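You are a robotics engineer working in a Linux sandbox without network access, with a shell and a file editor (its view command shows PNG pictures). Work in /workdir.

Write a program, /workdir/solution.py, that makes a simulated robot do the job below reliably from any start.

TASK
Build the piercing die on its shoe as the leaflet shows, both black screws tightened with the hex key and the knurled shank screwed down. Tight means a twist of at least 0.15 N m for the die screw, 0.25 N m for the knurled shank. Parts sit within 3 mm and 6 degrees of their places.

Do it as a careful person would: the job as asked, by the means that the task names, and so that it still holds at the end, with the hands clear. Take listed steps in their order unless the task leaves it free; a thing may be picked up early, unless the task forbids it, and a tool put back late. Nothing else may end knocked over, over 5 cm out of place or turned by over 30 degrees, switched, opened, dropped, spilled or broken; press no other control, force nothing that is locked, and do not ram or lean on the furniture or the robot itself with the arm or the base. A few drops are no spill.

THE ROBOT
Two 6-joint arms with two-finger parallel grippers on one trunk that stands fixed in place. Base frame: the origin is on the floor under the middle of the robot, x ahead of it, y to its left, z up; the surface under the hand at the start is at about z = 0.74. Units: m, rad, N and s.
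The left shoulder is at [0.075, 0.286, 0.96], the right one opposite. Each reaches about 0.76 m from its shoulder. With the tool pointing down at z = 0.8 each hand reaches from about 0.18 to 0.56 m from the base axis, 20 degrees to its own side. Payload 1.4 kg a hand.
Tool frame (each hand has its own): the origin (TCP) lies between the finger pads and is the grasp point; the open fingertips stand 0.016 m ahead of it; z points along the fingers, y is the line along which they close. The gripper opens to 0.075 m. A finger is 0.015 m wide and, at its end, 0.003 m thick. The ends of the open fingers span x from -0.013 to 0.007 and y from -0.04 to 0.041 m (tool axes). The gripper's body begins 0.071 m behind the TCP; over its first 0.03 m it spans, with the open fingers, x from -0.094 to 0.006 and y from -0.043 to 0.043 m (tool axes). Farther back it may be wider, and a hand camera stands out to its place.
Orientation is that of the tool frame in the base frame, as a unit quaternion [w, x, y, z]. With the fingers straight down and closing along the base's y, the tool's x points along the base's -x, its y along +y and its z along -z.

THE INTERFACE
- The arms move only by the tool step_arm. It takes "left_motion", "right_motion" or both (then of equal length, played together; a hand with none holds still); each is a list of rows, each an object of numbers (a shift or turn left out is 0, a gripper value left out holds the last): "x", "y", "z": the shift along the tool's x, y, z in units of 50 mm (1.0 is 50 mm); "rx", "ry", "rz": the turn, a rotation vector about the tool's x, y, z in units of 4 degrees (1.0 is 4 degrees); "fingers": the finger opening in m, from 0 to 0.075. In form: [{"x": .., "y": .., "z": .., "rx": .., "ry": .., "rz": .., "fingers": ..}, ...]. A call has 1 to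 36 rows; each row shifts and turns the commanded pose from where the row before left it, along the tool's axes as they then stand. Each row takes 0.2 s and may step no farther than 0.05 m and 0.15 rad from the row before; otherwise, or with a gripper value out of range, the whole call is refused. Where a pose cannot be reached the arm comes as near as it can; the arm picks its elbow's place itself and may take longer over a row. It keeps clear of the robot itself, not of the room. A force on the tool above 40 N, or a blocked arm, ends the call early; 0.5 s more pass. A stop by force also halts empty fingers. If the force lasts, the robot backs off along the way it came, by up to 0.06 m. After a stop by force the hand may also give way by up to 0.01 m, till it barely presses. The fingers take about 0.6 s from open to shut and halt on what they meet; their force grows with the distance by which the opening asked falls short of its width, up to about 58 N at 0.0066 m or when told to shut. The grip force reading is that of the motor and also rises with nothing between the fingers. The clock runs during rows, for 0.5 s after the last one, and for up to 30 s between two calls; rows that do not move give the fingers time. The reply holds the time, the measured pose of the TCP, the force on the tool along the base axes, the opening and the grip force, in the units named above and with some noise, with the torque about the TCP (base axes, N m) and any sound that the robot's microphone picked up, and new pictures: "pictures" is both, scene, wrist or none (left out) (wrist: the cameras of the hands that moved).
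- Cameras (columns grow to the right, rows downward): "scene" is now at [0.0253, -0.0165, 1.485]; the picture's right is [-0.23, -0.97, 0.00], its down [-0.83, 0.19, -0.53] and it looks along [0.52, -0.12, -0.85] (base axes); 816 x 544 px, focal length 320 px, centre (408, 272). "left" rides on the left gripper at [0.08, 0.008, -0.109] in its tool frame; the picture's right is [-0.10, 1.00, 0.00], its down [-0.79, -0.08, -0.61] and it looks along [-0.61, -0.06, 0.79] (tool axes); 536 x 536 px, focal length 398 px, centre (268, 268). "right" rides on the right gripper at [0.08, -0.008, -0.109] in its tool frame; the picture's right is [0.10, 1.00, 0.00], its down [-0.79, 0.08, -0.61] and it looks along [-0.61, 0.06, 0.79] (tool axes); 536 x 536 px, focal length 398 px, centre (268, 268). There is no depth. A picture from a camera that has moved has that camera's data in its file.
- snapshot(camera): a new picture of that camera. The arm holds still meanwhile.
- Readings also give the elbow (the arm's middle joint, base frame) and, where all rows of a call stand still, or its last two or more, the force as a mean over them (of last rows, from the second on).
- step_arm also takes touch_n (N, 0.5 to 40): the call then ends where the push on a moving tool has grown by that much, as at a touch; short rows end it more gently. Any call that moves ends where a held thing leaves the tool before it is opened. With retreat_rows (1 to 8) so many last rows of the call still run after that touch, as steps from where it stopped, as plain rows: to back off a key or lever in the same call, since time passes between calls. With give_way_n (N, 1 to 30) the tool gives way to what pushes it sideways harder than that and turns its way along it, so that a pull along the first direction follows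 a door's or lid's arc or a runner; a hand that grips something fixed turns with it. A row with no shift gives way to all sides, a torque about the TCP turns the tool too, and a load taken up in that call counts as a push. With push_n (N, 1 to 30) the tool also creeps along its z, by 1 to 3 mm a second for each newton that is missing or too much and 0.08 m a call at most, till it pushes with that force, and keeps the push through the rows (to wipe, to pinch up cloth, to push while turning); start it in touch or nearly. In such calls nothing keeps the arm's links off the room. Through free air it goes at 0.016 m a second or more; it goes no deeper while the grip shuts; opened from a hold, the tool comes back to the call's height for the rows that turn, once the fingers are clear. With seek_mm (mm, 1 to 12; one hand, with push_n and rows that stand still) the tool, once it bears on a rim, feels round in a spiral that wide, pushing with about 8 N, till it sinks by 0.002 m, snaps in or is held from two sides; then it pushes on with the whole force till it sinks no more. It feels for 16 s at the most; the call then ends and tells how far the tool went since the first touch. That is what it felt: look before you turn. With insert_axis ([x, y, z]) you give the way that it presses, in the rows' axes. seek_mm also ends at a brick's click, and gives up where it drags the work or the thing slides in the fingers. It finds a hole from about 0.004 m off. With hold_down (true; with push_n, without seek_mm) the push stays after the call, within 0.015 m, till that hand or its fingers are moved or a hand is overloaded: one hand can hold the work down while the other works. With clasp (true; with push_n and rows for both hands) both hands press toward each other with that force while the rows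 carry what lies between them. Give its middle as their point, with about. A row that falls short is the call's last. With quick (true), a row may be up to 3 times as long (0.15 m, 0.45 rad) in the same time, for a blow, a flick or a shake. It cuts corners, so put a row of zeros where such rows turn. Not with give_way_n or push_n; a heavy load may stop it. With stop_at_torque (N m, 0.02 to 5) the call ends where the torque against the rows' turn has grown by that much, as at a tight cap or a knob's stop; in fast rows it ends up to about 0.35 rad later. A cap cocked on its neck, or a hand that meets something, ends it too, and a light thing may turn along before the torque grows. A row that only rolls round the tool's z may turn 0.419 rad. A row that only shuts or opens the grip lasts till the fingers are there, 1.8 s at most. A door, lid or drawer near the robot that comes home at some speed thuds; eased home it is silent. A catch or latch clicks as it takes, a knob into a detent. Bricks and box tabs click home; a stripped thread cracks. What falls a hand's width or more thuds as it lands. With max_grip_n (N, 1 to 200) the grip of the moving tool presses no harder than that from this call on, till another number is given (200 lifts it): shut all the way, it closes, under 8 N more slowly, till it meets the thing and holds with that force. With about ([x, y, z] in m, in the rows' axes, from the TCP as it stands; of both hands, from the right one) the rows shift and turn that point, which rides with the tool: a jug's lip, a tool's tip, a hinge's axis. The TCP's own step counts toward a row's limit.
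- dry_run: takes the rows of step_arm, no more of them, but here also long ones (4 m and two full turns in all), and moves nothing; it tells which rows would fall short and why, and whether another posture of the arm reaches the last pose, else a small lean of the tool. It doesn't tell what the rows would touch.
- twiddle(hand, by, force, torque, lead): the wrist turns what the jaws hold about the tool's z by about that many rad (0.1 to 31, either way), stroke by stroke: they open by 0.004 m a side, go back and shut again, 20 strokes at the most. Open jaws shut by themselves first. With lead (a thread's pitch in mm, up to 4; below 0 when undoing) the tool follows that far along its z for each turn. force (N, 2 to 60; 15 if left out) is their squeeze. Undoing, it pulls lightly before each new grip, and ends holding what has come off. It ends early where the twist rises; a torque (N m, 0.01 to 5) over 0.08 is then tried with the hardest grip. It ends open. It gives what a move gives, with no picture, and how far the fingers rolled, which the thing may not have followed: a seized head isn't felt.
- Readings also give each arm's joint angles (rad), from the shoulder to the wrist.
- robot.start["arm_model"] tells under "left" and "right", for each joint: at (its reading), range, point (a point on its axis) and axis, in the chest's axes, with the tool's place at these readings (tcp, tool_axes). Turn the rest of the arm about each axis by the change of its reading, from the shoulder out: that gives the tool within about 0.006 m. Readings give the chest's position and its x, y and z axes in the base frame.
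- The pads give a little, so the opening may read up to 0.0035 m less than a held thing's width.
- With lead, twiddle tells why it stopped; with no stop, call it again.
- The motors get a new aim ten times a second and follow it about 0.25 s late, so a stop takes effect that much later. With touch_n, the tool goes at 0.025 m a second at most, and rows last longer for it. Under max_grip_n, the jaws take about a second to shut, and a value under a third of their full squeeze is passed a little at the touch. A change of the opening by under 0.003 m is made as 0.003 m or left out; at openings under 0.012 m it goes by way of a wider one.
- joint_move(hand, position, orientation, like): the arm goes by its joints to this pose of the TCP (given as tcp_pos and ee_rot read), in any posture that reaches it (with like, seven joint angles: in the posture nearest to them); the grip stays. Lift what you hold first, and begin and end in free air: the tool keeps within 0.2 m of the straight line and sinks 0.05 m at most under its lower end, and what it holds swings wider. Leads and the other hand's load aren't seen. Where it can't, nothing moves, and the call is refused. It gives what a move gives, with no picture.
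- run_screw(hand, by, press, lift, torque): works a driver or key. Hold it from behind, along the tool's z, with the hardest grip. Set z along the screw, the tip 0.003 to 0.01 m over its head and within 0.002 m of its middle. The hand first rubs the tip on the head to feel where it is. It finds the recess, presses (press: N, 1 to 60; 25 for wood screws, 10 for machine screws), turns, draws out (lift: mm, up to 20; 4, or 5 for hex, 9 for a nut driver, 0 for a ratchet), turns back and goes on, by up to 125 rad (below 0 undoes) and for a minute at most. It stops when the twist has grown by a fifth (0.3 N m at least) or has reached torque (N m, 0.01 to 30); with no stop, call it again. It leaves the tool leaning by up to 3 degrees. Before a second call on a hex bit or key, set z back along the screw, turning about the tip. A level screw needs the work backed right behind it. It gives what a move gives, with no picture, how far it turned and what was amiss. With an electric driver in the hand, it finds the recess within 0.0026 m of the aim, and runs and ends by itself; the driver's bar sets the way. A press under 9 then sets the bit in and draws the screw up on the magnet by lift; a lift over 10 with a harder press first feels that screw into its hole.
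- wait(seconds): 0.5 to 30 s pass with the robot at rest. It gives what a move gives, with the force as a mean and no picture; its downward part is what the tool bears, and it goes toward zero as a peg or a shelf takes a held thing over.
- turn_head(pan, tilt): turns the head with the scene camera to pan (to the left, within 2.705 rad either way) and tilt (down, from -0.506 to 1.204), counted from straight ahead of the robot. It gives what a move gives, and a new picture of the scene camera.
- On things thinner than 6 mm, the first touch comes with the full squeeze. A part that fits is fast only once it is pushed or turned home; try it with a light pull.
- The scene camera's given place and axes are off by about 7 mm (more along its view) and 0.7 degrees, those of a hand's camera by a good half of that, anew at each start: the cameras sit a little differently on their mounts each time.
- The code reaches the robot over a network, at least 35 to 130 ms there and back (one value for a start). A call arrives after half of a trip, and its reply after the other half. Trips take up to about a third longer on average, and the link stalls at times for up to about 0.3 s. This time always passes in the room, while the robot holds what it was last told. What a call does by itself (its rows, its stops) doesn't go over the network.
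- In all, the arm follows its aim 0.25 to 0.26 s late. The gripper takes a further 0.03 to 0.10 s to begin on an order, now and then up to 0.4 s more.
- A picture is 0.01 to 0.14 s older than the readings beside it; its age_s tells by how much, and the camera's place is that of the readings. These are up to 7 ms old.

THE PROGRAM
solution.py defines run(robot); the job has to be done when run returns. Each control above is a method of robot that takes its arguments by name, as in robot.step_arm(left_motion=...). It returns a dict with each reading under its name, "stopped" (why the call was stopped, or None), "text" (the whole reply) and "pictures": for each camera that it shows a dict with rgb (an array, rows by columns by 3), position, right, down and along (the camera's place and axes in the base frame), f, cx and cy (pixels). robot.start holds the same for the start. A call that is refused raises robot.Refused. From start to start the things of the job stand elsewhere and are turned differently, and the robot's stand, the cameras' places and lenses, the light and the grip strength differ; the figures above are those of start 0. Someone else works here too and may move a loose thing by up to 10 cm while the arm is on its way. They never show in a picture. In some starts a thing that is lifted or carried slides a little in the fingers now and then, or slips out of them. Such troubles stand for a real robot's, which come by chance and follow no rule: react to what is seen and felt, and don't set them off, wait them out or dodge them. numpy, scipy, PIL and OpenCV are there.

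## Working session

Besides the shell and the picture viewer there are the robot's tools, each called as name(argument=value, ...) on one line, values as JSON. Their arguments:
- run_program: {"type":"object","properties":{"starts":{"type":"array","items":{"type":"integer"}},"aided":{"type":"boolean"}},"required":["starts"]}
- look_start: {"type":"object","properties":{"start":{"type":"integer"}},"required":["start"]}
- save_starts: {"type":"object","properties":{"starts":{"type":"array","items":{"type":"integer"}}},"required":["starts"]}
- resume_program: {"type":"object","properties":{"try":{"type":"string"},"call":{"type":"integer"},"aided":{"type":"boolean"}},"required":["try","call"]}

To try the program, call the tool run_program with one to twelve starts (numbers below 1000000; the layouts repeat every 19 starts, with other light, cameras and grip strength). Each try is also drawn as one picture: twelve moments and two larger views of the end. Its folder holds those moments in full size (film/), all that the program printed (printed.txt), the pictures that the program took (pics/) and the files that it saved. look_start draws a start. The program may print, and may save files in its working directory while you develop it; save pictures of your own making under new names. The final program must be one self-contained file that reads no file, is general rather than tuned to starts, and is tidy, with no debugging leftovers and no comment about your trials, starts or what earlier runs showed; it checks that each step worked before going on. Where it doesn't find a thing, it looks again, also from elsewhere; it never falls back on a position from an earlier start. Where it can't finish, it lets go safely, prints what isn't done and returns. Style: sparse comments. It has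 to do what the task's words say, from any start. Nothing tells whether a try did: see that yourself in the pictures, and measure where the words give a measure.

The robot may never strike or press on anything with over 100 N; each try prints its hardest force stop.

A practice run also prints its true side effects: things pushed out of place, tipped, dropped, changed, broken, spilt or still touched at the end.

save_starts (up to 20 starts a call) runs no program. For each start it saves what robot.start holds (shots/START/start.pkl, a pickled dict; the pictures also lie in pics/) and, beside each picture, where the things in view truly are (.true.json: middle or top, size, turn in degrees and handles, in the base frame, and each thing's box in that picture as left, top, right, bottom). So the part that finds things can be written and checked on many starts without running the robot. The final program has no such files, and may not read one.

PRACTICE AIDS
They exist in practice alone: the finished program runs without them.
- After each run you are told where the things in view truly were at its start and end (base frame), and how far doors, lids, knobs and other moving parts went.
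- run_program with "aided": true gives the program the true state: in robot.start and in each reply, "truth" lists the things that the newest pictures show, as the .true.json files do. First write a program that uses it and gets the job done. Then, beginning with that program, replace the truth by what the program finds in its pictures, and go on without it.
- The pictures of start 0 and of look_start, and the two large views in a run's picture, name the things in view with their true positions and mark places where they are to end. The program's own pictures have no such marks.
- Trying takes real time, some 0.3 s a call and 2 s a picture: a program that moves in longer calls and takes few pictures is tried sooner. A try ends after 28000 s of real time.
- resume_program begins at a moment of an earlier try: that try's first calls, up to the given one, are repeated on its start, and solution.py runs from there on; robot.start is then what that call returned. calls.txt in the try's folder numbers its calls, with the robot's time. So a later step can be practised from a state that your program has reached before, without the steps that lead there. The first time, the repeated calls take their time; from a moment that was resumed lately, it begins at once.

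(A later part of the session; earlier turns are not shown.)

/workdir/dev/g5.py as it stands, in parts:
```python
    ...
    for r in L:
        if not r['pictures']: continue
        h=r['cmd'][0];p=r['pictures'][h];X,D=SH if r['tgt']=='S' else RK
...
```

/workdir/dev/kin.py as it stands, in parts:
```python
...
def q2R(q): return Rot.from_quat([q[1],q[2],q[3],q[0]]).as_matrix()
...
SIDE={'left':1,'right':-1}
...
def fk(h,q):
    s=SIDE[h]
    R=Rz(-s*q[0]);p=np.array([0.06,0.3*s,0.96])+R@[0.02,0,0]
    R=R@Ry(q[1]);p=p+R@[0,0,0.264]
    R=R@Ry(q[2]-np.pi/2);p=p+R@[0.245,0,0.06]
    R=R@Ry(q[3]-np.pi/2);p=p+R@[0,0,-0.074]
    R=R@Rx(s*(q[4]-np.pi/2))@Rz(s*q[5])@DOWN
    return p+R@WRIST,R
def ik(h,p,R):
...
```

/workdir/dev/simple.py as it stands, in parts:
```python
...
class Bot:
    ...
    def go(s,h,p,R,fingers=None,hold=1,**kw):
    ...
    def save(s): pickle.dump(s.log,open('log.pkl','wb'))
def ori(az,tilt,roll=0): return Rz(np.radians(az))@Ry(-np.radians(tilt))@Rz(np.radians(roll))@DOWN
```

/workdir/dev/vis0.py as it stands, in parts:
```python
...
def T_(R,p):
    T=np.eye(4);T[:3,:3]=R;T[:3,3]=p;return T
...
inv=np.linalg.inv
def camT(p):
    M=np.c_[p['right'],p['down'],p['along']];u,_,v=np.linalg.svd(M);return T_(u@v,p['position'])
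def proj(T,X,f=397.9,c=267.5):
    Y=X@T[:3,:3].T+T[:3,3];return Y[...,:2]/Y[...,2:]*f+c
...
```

View /workdir/v/a.png

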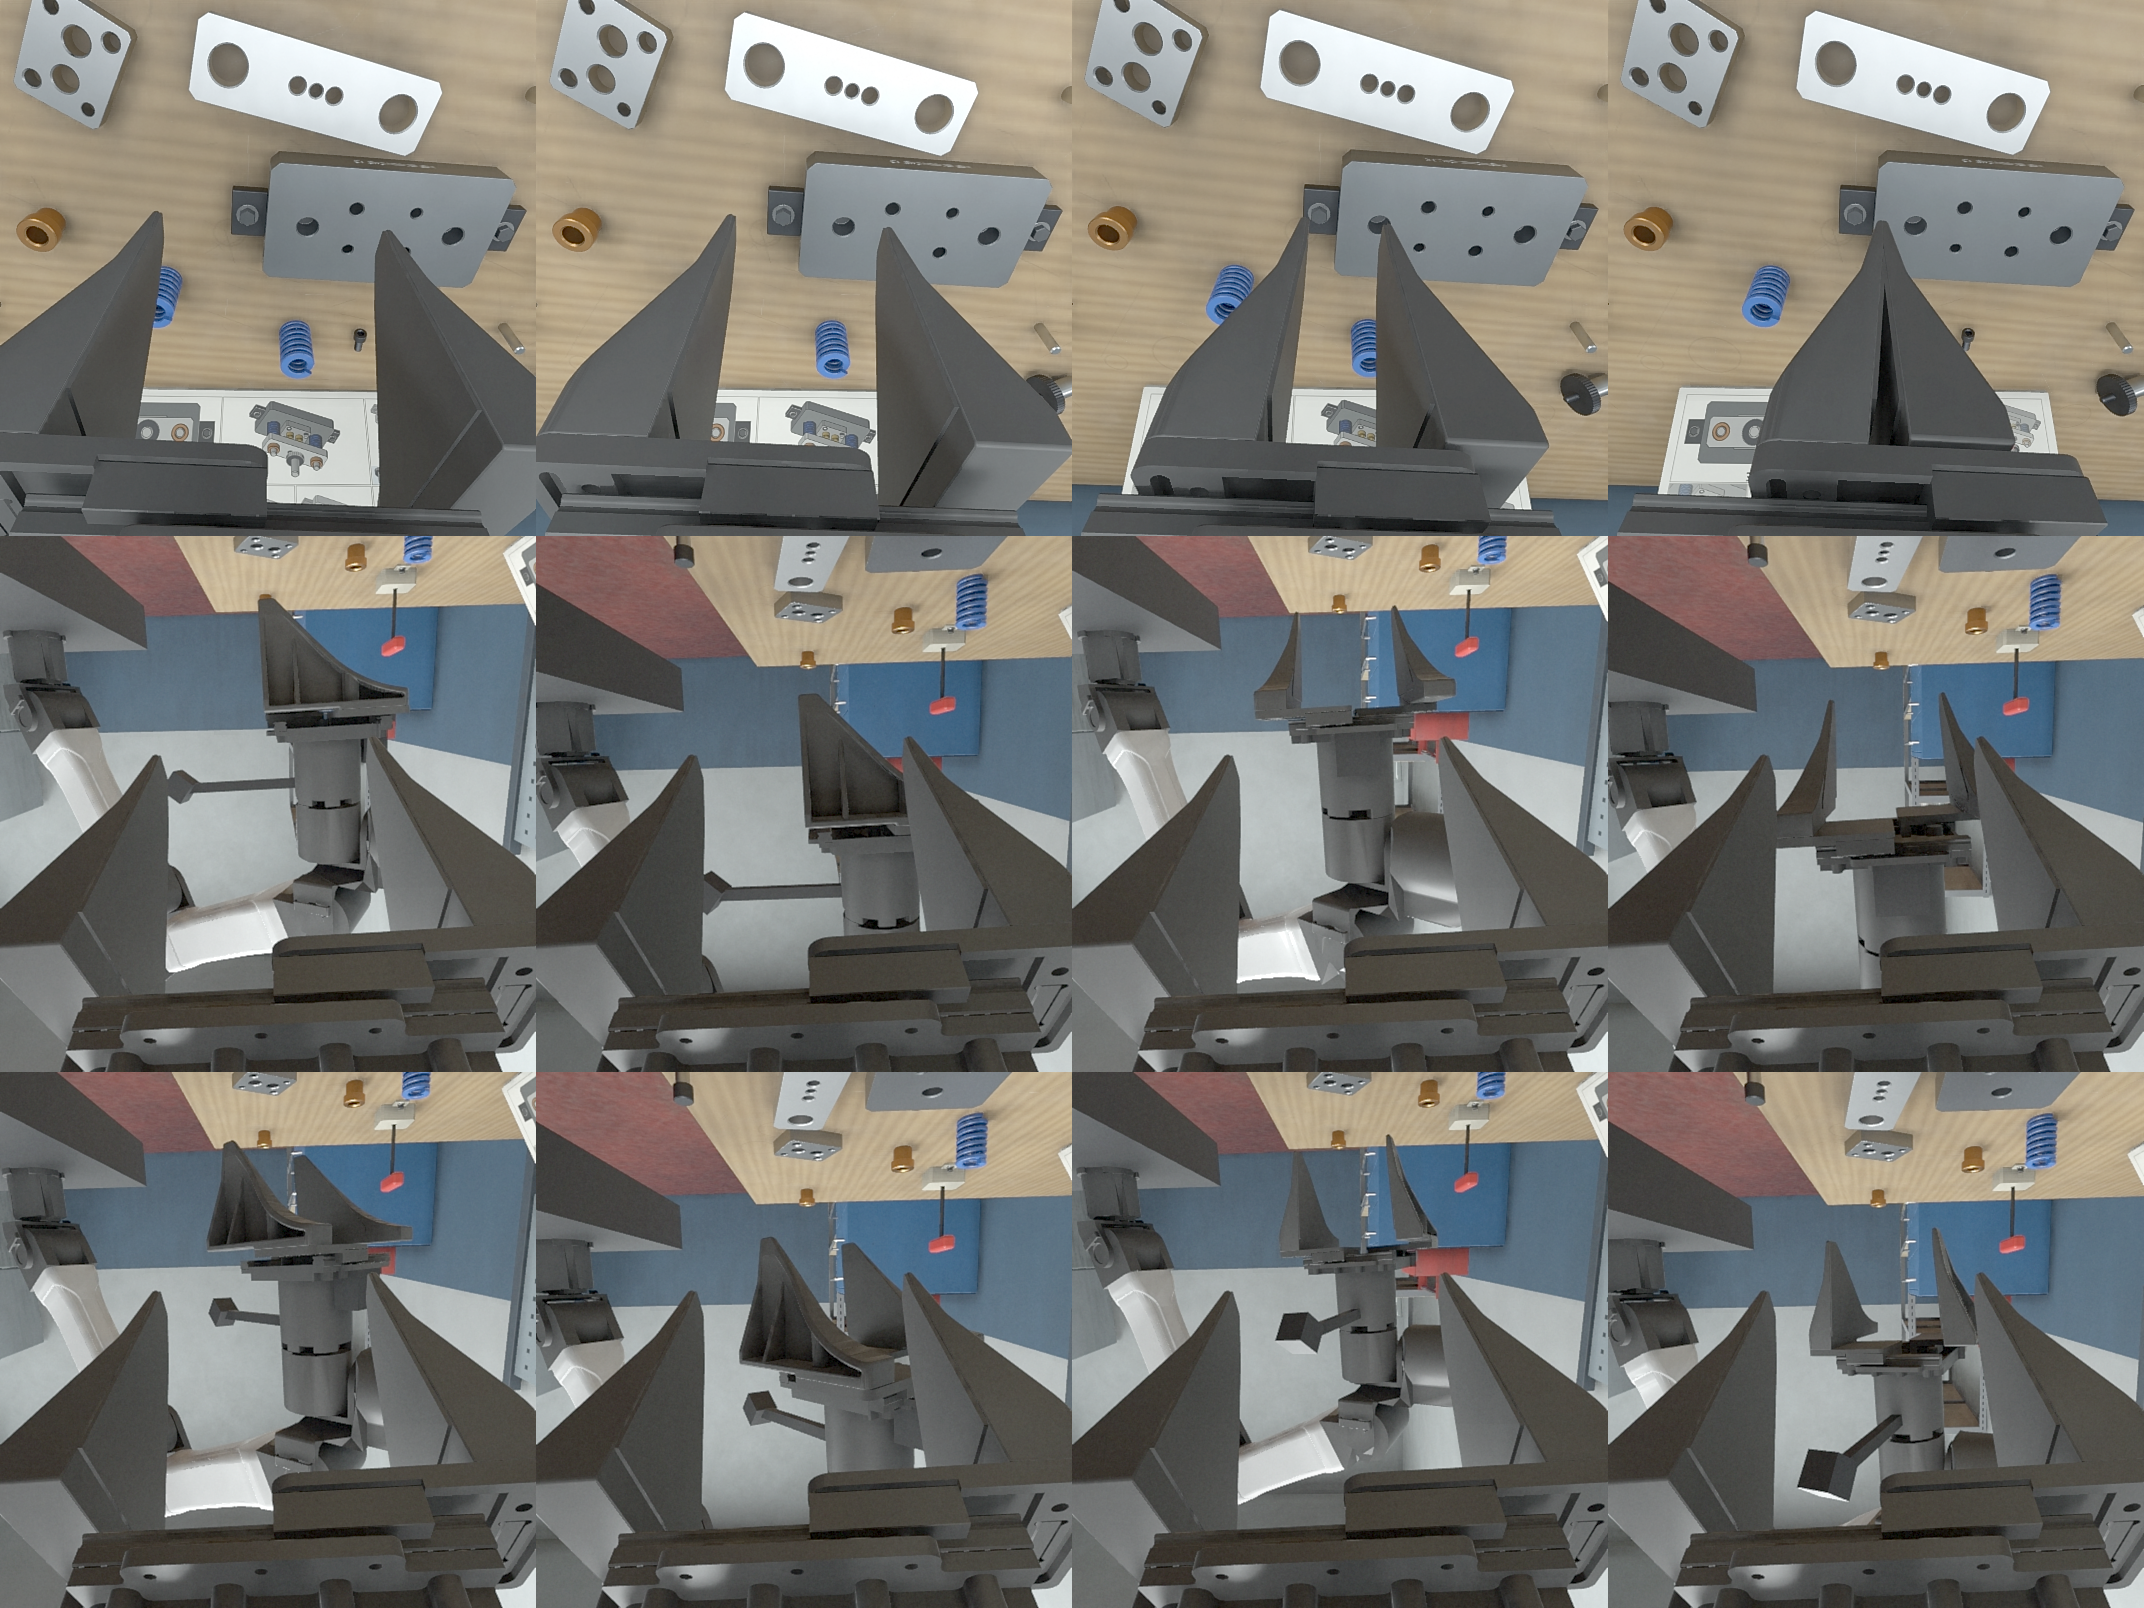

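```bash
cd /workdir; cat > dev/g7.py <<'E'
from vis0 import *
import pickle
L=[r for r in pickle.load(open('runs/007_start58/log.pkl','rb')) if 'left' in r['pictures']]
g=lambda a:(255*(a/255.)**0.6).astype(np.uint8)
ims=[]
def grid(im,x0,z0,s):
    im=im.copy()
    for v in range(-300,300,20):
        x=int((v-x0)*s);z=int((v-z0)*s)
        cv2.line(im,(x,0),(x,im.shape[0]),(0,255,255) if v else (0,0,255),1);cv2.putText(im,str(v),(x+2,12),0,.4,(0,0,255))
        cv2.line(im,(0,z),(im.shape[1],z),(0,255,255) if v else (0,0,255),1);cv2.putText(im,str(v),(2,z-2),0,.4,(0,0,255))
    return im
s=3.4
for i,ax,off,tip in((0,0,.0375,(265,64)),(0,0,0,(265,64)),(2,1,.0,(1298-1072,77))):
    r=L[i];p=r['pictures']['left'];T=inv(camT(p))@T_(q2R(r['right_ee_rot']),r['right_tcp_pos'])
    P=np.array([0.001,.0375,.016]) if ax==0 else np.array([.001,-.0375,.016])
    if ax==1 and proj(T,P)[0]>proj(T,P*[1,-1,1])[0]: P[1]*=-1
    d=np.array(tip)-proj(T,P);T[:2,3]+=d*(T[:3,:3]@P+T[:3,3])[2]/398;print(d)
    z,x=np.mgrid[0:int(300*s),0:int(240*s)];x=(x/s-125)/1e3;z=(z/s-270)/1e3
    X=np.dstack([x,off+0*x,z]) if ax==0 else np.dstack([off+0*x,x,z])
    u=proj(T,X).astype(np.float32)
    ims.append(grid(cv2.remap(g(p['rgb'])[:,:,::-1],u[...,0],u[...,1],cv2.INTER_CUBIC),-125,-270,s))
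cv2.imwrite('v/a.png',np.hstack(ims))
E
python3 dev/g7.py
```

```text
[ 4.8478 -2.5979]
[ 4.8478 -2.5979]
[ 4.4698 -5.6306]
```

View /workdir/v/a.png

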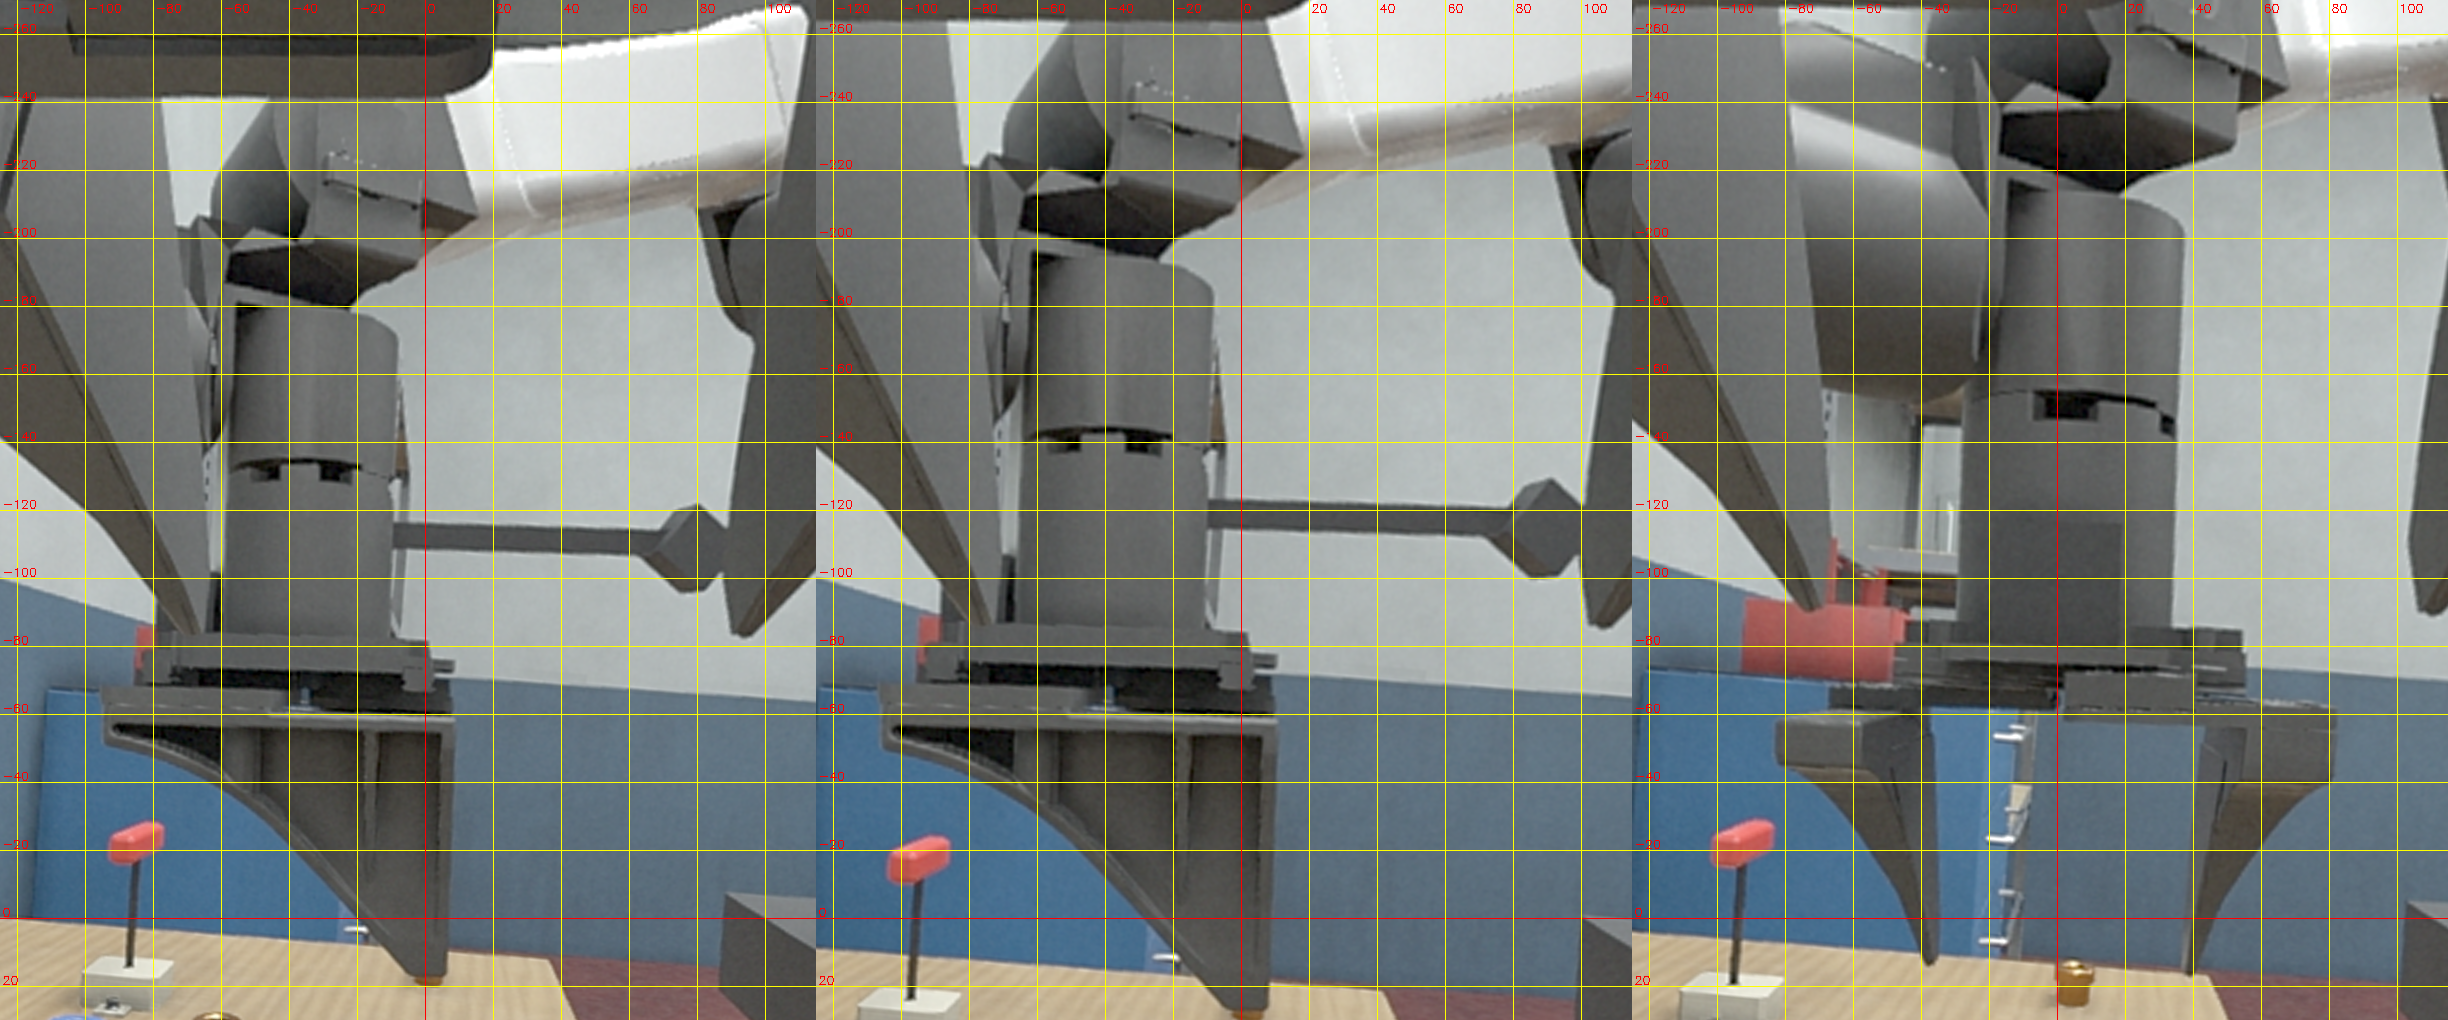

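```bash
cd /workdir
cat > solution.py <<'E'
import sys; sys.path.insert(0,'/workdir/dev')
from simple import *
def run(robot):
    b=Bot(robot)
    h='right'
    for p,R in (([0.47,-0.1,0.86],ori(25,25)),([0.35,-0.35,0.88],ori(0,0))):
        b.go(h,p,R);q0=ik(h,np.array(p),R)
        for j in range(6):
            for d in (2,0,-.1,-.2,-.3,-.4,-.6,-.8,-1,-1.5,-1.4,-1.3,-1.2,-1.1,-.9,-.7,-.5,0):
                q=q0.copy();q[j]+=np.radians(d)
                b.go(h,*fk(h,q),hold=0)['j']=(j,d)
    b.save()
E
cat > dev/f1.py <<'E'
from vis0 import *
import pickle,sys
L=pickle.load(open(sys.argv[1],'rb'))
last=None
for r in L:
    if 'j' not in r: continue
    j,d=r['j'];q=ik('right',np.array(r['right_tcp_pos']),q2R(r['right_ee_rot']));qc=ik(*r['cmd'])
    if j!=last: print();print(j,end=': ');last=j
    print(f'{d}>{np.degrees(q-qc)[j]+d:.2f}',end=' ')
E
```

```text
(no output)
```

run_program(starts=[3])

```text
start 3: the program ran to its end; ended at 176 s after 218 calls; force stops 0; side effects: none; picture: runs/008_start3/film.png
truly, at the start (base frame, m): guide pillar middle [0.443, 0.22, 0.801], turned -90.0 degrees; dowel pin middle [0.214, -0.033, 0.757], turned 19.0 degrees; die button middle [0.27, 0.173, 0.752], turned 64.0 degrees; die spring middle [0.275, -0.344, 0.765], turned 85.0 degrees; guide bush middle [0.586, -0.533, 0.753], turned -84.0 degrees; punch middle [0.564, -0.084, 0.764], turned 45.0 degrees; guide pillar middle [0.443, 0.17, 0.801], turned -90.0 degrees; dowel pin middle [0.381, 0.31, 0.757], turned 160.0 degrees; die button middle [0.482, -0.001, 0.752], turned -92.0 degrees; die spring middle [0.339, -0.284, 0.765], turned -128.0 degrees; guide bush middle [0.527, -0.191, 0.753], turned -89.0 degrees; punch middle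 [0.564, -0.021, 0.764], turned 122.0 degrees; die block middle [0.297, -0.119, 0.748], turned 11.0 degrees; punch plate middle [0.38, -0.488, 0.749], turned 91.0 degrees; die screw middle [0.441, 0.336, 0.745], turned 40.0 degrees; die screw middle [0.516, -0.066, 0.745], turned -145.0 degrees
truly, at the end (base frame, m): guide pillar middle [0.443, 0.22, 0.801], turned -90.0 degrees; dowel pin middle [0.214, -0.033, 0.757], turned 19.0 degrees; die button middle [0.27, 0.173, 0.752], turned 64.0 degrees; die spring middle [0.275, -0.344, 0.765], turned 85.0 degrees; punch middle [0.564, -0.084, 0.764], turned 45.0 degrees; guide pillar middle [0.443, 0.17, 0.801], turned -90.0 degrees; dowel pin middle [0.381, 0.31, 0.757], turned 160.0 degrees; die button middle [0.482, -0.001, 0.752], turned -92.0 degrees; die spring middle [0.339, -0.284, 0.765], turned -128.0 degrees; guide bush middle [0.527, -0.191, 0.753], turned -89.0 degrees; punch middle [0.564, -0.021, 0.764], turned 122.0 degrees; die block middle [0.297, -0.119, 0.748], turned 11.0 degrees; punch plate middle [0.38, -0.488, 0.749], turned 91.0 degrees; die screw middle [0.441, 0.336, 0.745], turned 40.0 degrees; die screw middle [0.516, -0.066, 0.745], turned -145.0 degrees; knurled shank middle [0.547, 0.228, 0.759], turned 129.0 degrees
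```

```bash
cd /workdir; python3 dev/f1.py runs/008_start3/log.pkl; python3 - <<'E'
import sys;sys.path.insert(0,'dev')
from vis0 import *
import pickle
print()
for s in (1,20,39,58):
  L=pickle.load(open(f'runs/006_start{s}/log.pkl','rb'))
  for h in SIDE:
    A=[];prev=None
    for r in L:
        if r['cmd'][0]!=h: continue
        q=ik(h,np.array(r[h+'_tcp_pos']),q2R(r[h+'_ee_rot']));qc=ik(*r['cmd'])
        if prev is not None: A.append(np.r_[np.degrees(qc-q),np.degrees(qc-prev)])
        prev=qc
    A=np.array(A);o=''
    for j in range(6):
        p=A[A[:,6+j]>2,j];n=A[A[:,6+j]<-2,j];o+=f' | {(np.median(p)+np.median(n))/2:5.2f} d{(np.median(p)-np.median(n))/2:5.2f} s{(p.std()+n.std())/2:4.2f}'
    print(s,h[0],o)
E
```

```text
0: 2>1.98 0>0.19 -0.1>0.07 -0.2>-0.03 -0.3>-0.18 -0.4>-0.24 -0.6>-0.40 -0.8>-0.57 -1>-1.05 -1.5>-1.36 -1.4>-1.21 -1.3>-1.27 -1.2>-1.21 -1.1>-1.14 -0.9>-0.92 -0.7>-0.62 -0.5>-0.58 0>-0.02 
1: 2>1.81 0>0.13 -0.1>0.00 -0.2>0.09 -0.3>-0.37 -0.4>-0.40 -0.6>-0.33 -0.8>-0.73 -1>-0.72 -1.5>-1.17 -1.4>-1.16 -1.3>-1.05 -1.2>-1.06 -1.1>-1.16 -0.9>-1.06 -0.7>-1.08 -0.5>-0.84 0>-0.04 
2: 2>2.63 0>0.07 -0.1>0.26 -0.2>-0.19 -0.3>-0.14 -0.4>-0.66 -0.6>-0.87 -0.8>-1.06 -1>-1.36 -1.5>-1.33 -1.4>-1.26 -1.3>-1.43 -1.2>-1.27 -1.1>-0.99 -0.9>-0.71 -0.7>-0.50 -0.5>-0.27 0>0.40 
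3: 2>1.31 0>0.47 -0.1>0.03 -0.2>0.00 -0.3>0.12 -0.4>-0.67 -0.6>-0.82 -0.8>-0.59 -1>-0.64 -1.5>-1.14 -1.4>-1.07 -1.3>-1.09 -1.2>-1.33 -1.1>-1.20 -0.9>-1.15 -0.7>-1.02 -0.5>-0.87 0>-0.64 
4: 2>1.95 0>0.21 -0.1>0.33 -0.2>0.33 -0.3>0.33 -0.4>0.33 -0.6>-0.26 -0.8>-0.26 -1>-0.36 -1.5>-0.85 -1.4>-0.98 -1.3>-0.98 -1.2>-1.00 -1.1>-0.98 -0.9>-0.87 -0.7>-0.88 -0.5>-0.25 0>-0.34 
5: 2>1.64 0>0.24 -0.1>0.26 -0.2>0.20 -0.3>0.20 -0.4>-0.22 -0.6>-0.22 -0.8>-0.53 -1>-0.54 -1.5>-1.39 -1.4>-1.38 -1.3>-1.39 -1.2>-1.33 -1.1>-1.41 -0.9>-1.03 -0.7>-1.09 -0.5>-1.00 0>-0.37 
0: 2>1.78 0>0.27 -0.1>0.11 -0.2>-0.09 -0.3>-0.31 -0.4>-0.34 -0.6>-0.47 -0.8>-0.69 -1>-0.92 -1.5>-1.40 -1.4>-1.43 -1.3>-1.39 -1.2>-1.25 -1.1>-1.05 -0.9>-0.88 -0.7>-0.75 -0.5>-0.59 0>-0.13 
1: 2>1.60 0>0.18 -0.1>-0.02 -0.2>0.05 -0.3>-0.35 -0.4>-0.35 -0.6>-0.24 -0.8>-0.76 -1>-0.79 -1.5>-1.06 -1.4>-1.05 -1.3>-1.03 -1.2>-1.05 -1.1>-1.08 -0.9>-1.10 -0.7>-0.61 -0.5>-0.57 0>-0.22 
2: 2>2.14 0>0.15 -0.1>-0.05 -0.2>0.03 -0.3>-0.29 -0.4>-0.53 -0.6>-0.80 -0.8>-0.54 -1>-0.85 -1.5>-1.47 -1.4>-1.34 -1.3>-1.17 -1.2>-0.98 -1.1>-0.81 -0.9>-1.29 -0.7>-0.75 -0.5>-0.41 0>-0.13 
3: 2>1.84 0>0.27 -0.1>0.04 -0.2>0.03 -0.3>0.03 -0.4>-0.28 -0.6>-0.40 -0.8>-0.87 -1>-0.81 -1.5>-1.48 -1.4>-1.44 -1.3>-1.44 -1.2>-1.54 -1.1>-1.50 -0.9>-1.22 -0.7>-1.24 -0.5>-0.57 0>-0.48 
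4: 2>1.81 0>0.32 -0.1>0.32 -0.2>0.32 -0.3>0.23 -0.4>0.11 -0.6>-0.15 -0.8>-0.37 -1>-0.49 -1.5>-1.18 -1.4>-1.18 -1.3>-1.07 -1.2>-1.07 -1.1>-1.07 -0.9>-0.84 -0.7>-0.84 -0.5>-0.84 0>-0.16 
5: 2>1.46 0>0.11 -0.1>0.09 -0.2>-0.04 -0.3>-0.22 -0.4>-0.19 -0.6>-0.51 -0.8>-0.47 -1>-0.75 -1.5>-1.46 -1.4>-1.46 -1.3>-1.41 -1.2>-1.41 -1.1>-1.47 -0.9>-1.31 -0.7>-1.29 -0.5>-1.06 0>-0.36 
1 l  | -0.01 d 0.05 s0.11 | -0.06 d 0.06 s0.30 |  0.11 d 0.09 s0.40 | -0.16 d 0.10 s0.29 | -0.01 d 0.32 s0.23 |  0.07 d 0.27 s0.24
1 r  | -0.02 d-0.00 s0.09 | -0.05 d 0.12 s0.26 |  0.18 d-0.04 s0.37 | -0.03 d 0.21 s0.26 | -0.19 d 0.24 s0.19 | -0.09 d 0.33 s0.18
20 l  |  0.04 d 0.02 s0.09 | -0.06 d 0.13 s0.24 |  0.04 d 0.23 s0.43 | -0.03 d 0.26 s0.31 |  0.08 d 0.26 s0.24 |  0.02 d 0.36 s0.22
20 r  | -0.02 d 0.01 s0.10 | -0.04 d 0.15 s0.36 |  0.16 d 0.04 s0.49 |  0.06 d 0.24 s0.32 | -0.14 d 0.21 s0.18 | -0.12 d 0.37 s0.15
39 l  | -0.09 d 0.02 s0.07 |  0.02 d 0.20 s0.18 | -0.15 d 0.13 s0.24 |  0.12 d 0.17 s0.25 | -0.25 d 0.28 s0.26 |  0.02 d 0.29 s0.19
39 r  |  0.02 d 0.05 s0.09 |  0.14 d 0.20 s0.22 | -0.22 d 0.12 s0.31 |  0.29 d 0.26 s0.24 | -0.09 d 0.28 s0.17 | -0.09 d 0.36 s0.15
58 l  | -0.08 d 0.03 s0.11 | -0.05 d 0.09 s0.22 | -0.19 d 0.04 s0.40 |  0.07 d 0.22 s0.31 | -0.09 d 0.32 s0.27 |  0.15 d 0.34 s0.19
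58 r  | -0.03 d 0.02 s0.10 |  0.08 d 0.19 s0.30 | -0.09 d 0.26 s0.42 |  0.06 d 0.26 s0.30 | -0.10 d 0.28 s0.20 | -0.06 d 0.34 s0.14
```

```bash
cd /workdir; ls dev runs v | head -100; cat dev/kin.py dev/simple.py
```

```text
dev:
__pycache__
cal.pkl
f1.py
g1.py
g2.py
g3.py
g4.py
g5.py
g6.py
g7.py
k0.py
kin.py
mont.py
simple.py
vis0.py

runs:
002_start1
003_start1
004_start1
005_start1
006_start1
006_start20
006_start39
006_start58
007_start58
008_start3

v:
a.png
b.png
import numpy as np
from scipy.spatial.transform import Rotation as Rot
DOWN=np.diag([-1.,1,-1])
def Rx(a): c,s=np.cos(a),np.sin(a); return np.array([[1,0,0],[0,c,-s],[0,s,c]])
def Ry(a): c,s=np.cos(a),np.sin(a); return np.array([[c,0,s],[0,1,0],[-s,0,c]])
def Rz(a): c,s=np.cos(a),np.sin(a); return np.array([[c,-s,0],[s,c,0],[0,0,1]])
def q2R(q): return Rot.from_quat([q[1],q[2],q[3],q[0]]).as_matrix()
def R2q(R):
    q=Rot.from_matrix(R).as_quat(); return [q[3],q[0],q[1],q[2]]
SIDE={'left':1,'right':-1}
LO=np.array([-2.583,-1.536,0.035,-1.536,0.035,-2.059]);HI=np.array([3.019,2.059,3.054,1.536,3.107,2.059])
WRIST=np.array([0.044,0,0.1663])
FORE=np.hypot(0.245,0.06);FA=np.arctan2(0.245,0.06)
def fk(h,q):
    s=SIDE[h]
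    R=Rz(-s*q[0]);p=np.array([0.06,0.3*s,0.96])+R@[0.02,0,0]
    R=R@Ry(q[1]);p=p+R@[0,0,0.264]
    R=R@Ry(q[2]-np.pi/2);p=p+R@[0.245,0,0.06]
    R=R@Ry(q[3]-np.pi/2);p=p+R@[0,0,-0.074]
    R=R@Rx(s*(q[4]-np.pi/2))@Rz(s*q[5])@DOWN
    return p+R@WRIST,R
def ik(h,p,R):
    s=SIDE[h]
    w=p-R@WRIST-[0.06,0.3*s,0.96]
    az=np.arctan2(w[1],w[0])
    M=Rz(-az)@R@DOWN
    pitch=np.arctan2(M[0,2],M[2,2]);a=np.arcsin(np.clip(-M[1,2],-1,1));roll=np.arctan2(M[1,0],M[1,1])
    r=np.hypot(w[0],w[1])-0.02+0.074*np.sin(pitch);z=w[2]+0.074*np.cos(pitch)
    d=np.hypot(r,z)
    c=(d*d-0.264**2-FORE**2)/(2*0.264*FORE)
    if abs(c)>1: return None
    e=np.arccos(c)
    q1=np.arctan2(r,z)-np.arctan2(FORE*np.sin(e),0.264+FORE*c)
    q2=e-FA+np.pi/2
    return np.array([-s*az,q1,q2,pitch-q1-q2+np.pi,s*a+np.pi/2,s*roll])
def ok(h,p,R,m=0.03):
    q=ik(h,p,R)
    return q is not None and q[2]>0.45 and (q>LO+m).all() and (q<HI-m).all()
if __name__=='__main__':
    import pickle
    np.set_printoptions(precision=4,suppress=True,linewidth=150)
    for s in (0,1,5):
        d=pickle.load(open(f'shots/{s}/start.pkl','rb'))
        for h in SIDE:
            q=np.delete(d[h+'_joint angles'],2)
            print(fk(h,q)[0]-d[h+'_tcp_pos'],ik(h,np.array(d[h+'_tcp_pos']),q2R(d[h+'_ee_rot']))-q)
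    print(ik('right',np.array([0.5691, -0.17, 0.981]),q2R([0.215, 0.002, 0.977, 0.002])),'[0.264, 1.0, 0.0, 0.337, 1.386, 1.677, 0.244]')
    for tilt in (0,10,20,30,45,60):
      for roll in (0,45,90,115):
        o=[]
        for z in (0.75,0.78,0.82,0.86,0.9,0.95):
            R=Ry(-np.radians(tilt))@Rz(np.radians(roll))@DOWN
            rs=[r for r in np.arange(0.05,0.8,0.005) if ok('right',np.array([0.06+r,-0.3,z]),R)]
            o.append(f'{min(rs):.3f}-{max(rs):.3f}' if rs else '-')
        print(tilt,roll,o)
from kin import *
import pickle,time
class Bot:
    def __init__(s,robot):
        s.r=robot;st=robot.start
        s.cmd={h:(np.array(st[h+'_tcp_pos']),q2R(st[h+'_ee_rot'])) for h in('left','right')}
        s.log=[]
    def go(s,h,p,R,fingers=None,hold=1,**kw):
        p0,R0=s.cmd[h]; p=np.array(p,float)
        if not ok(h,p,R): print('no',p,ik(h,p,R)); return
        rv=Rot.from_matrix(R0.T@R).as_rotvec()
        n=int(max(np.linalg.norm(p-p0)/0.04,np.linalg.norm(rv)/0.14))+1
        rows=[];Rc=R0
        for i in range(n):
            d=Rc.T@(p-p0)/n/0.05; r=np.degrees(rv/n)/4
            rows.append(dict(x=d[0],y=d[1],z=d[2],rx=r[0],ry=r[1],rz=r[2]))
            if fingers is not None: rows[-1]['fingers']=fingers
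            Rc=Rc@Rot.from_rotvec(rv/n).as_matrix()
        t=time.time()
        r=s.r.step_arm(**{h+'_motion':[{k:float(v) for k,v in x.items()} for x in rows]+[{}]*hold},**kw)
        s.cmd[h]=(p,R)
        bad=[k for k in r if 'reach' in k or 'stopped ' in k]
        if bad: s.cmd[h]=(np.array(r[h+'_tcp_pos']),q2R(r[h+'_ee_rot']))
        if bad: print('GO',h,np.round(p,4),np.round((r[h+'_tcp_pos']-p)*1e3,1),np.round(np.degrees(Rot.from_matrix(q2R(r[h+'_ee_rot'])@R.T).as_rotvec()),1),r[h+'_contact_force'],bad,r['time_s'],round(time.time()-t,1))
        r['cmd']=(h,p,R);s.log.append(r)
        return r
    def save(s): pickle.dump(s.log,open('log.pkl','wb'))
def ori(az,tilt,roll=0): return Rz(np.radians(az))@Ry(-np.radians(tilt))@Rz(np.radians(roll))@DOWN
```

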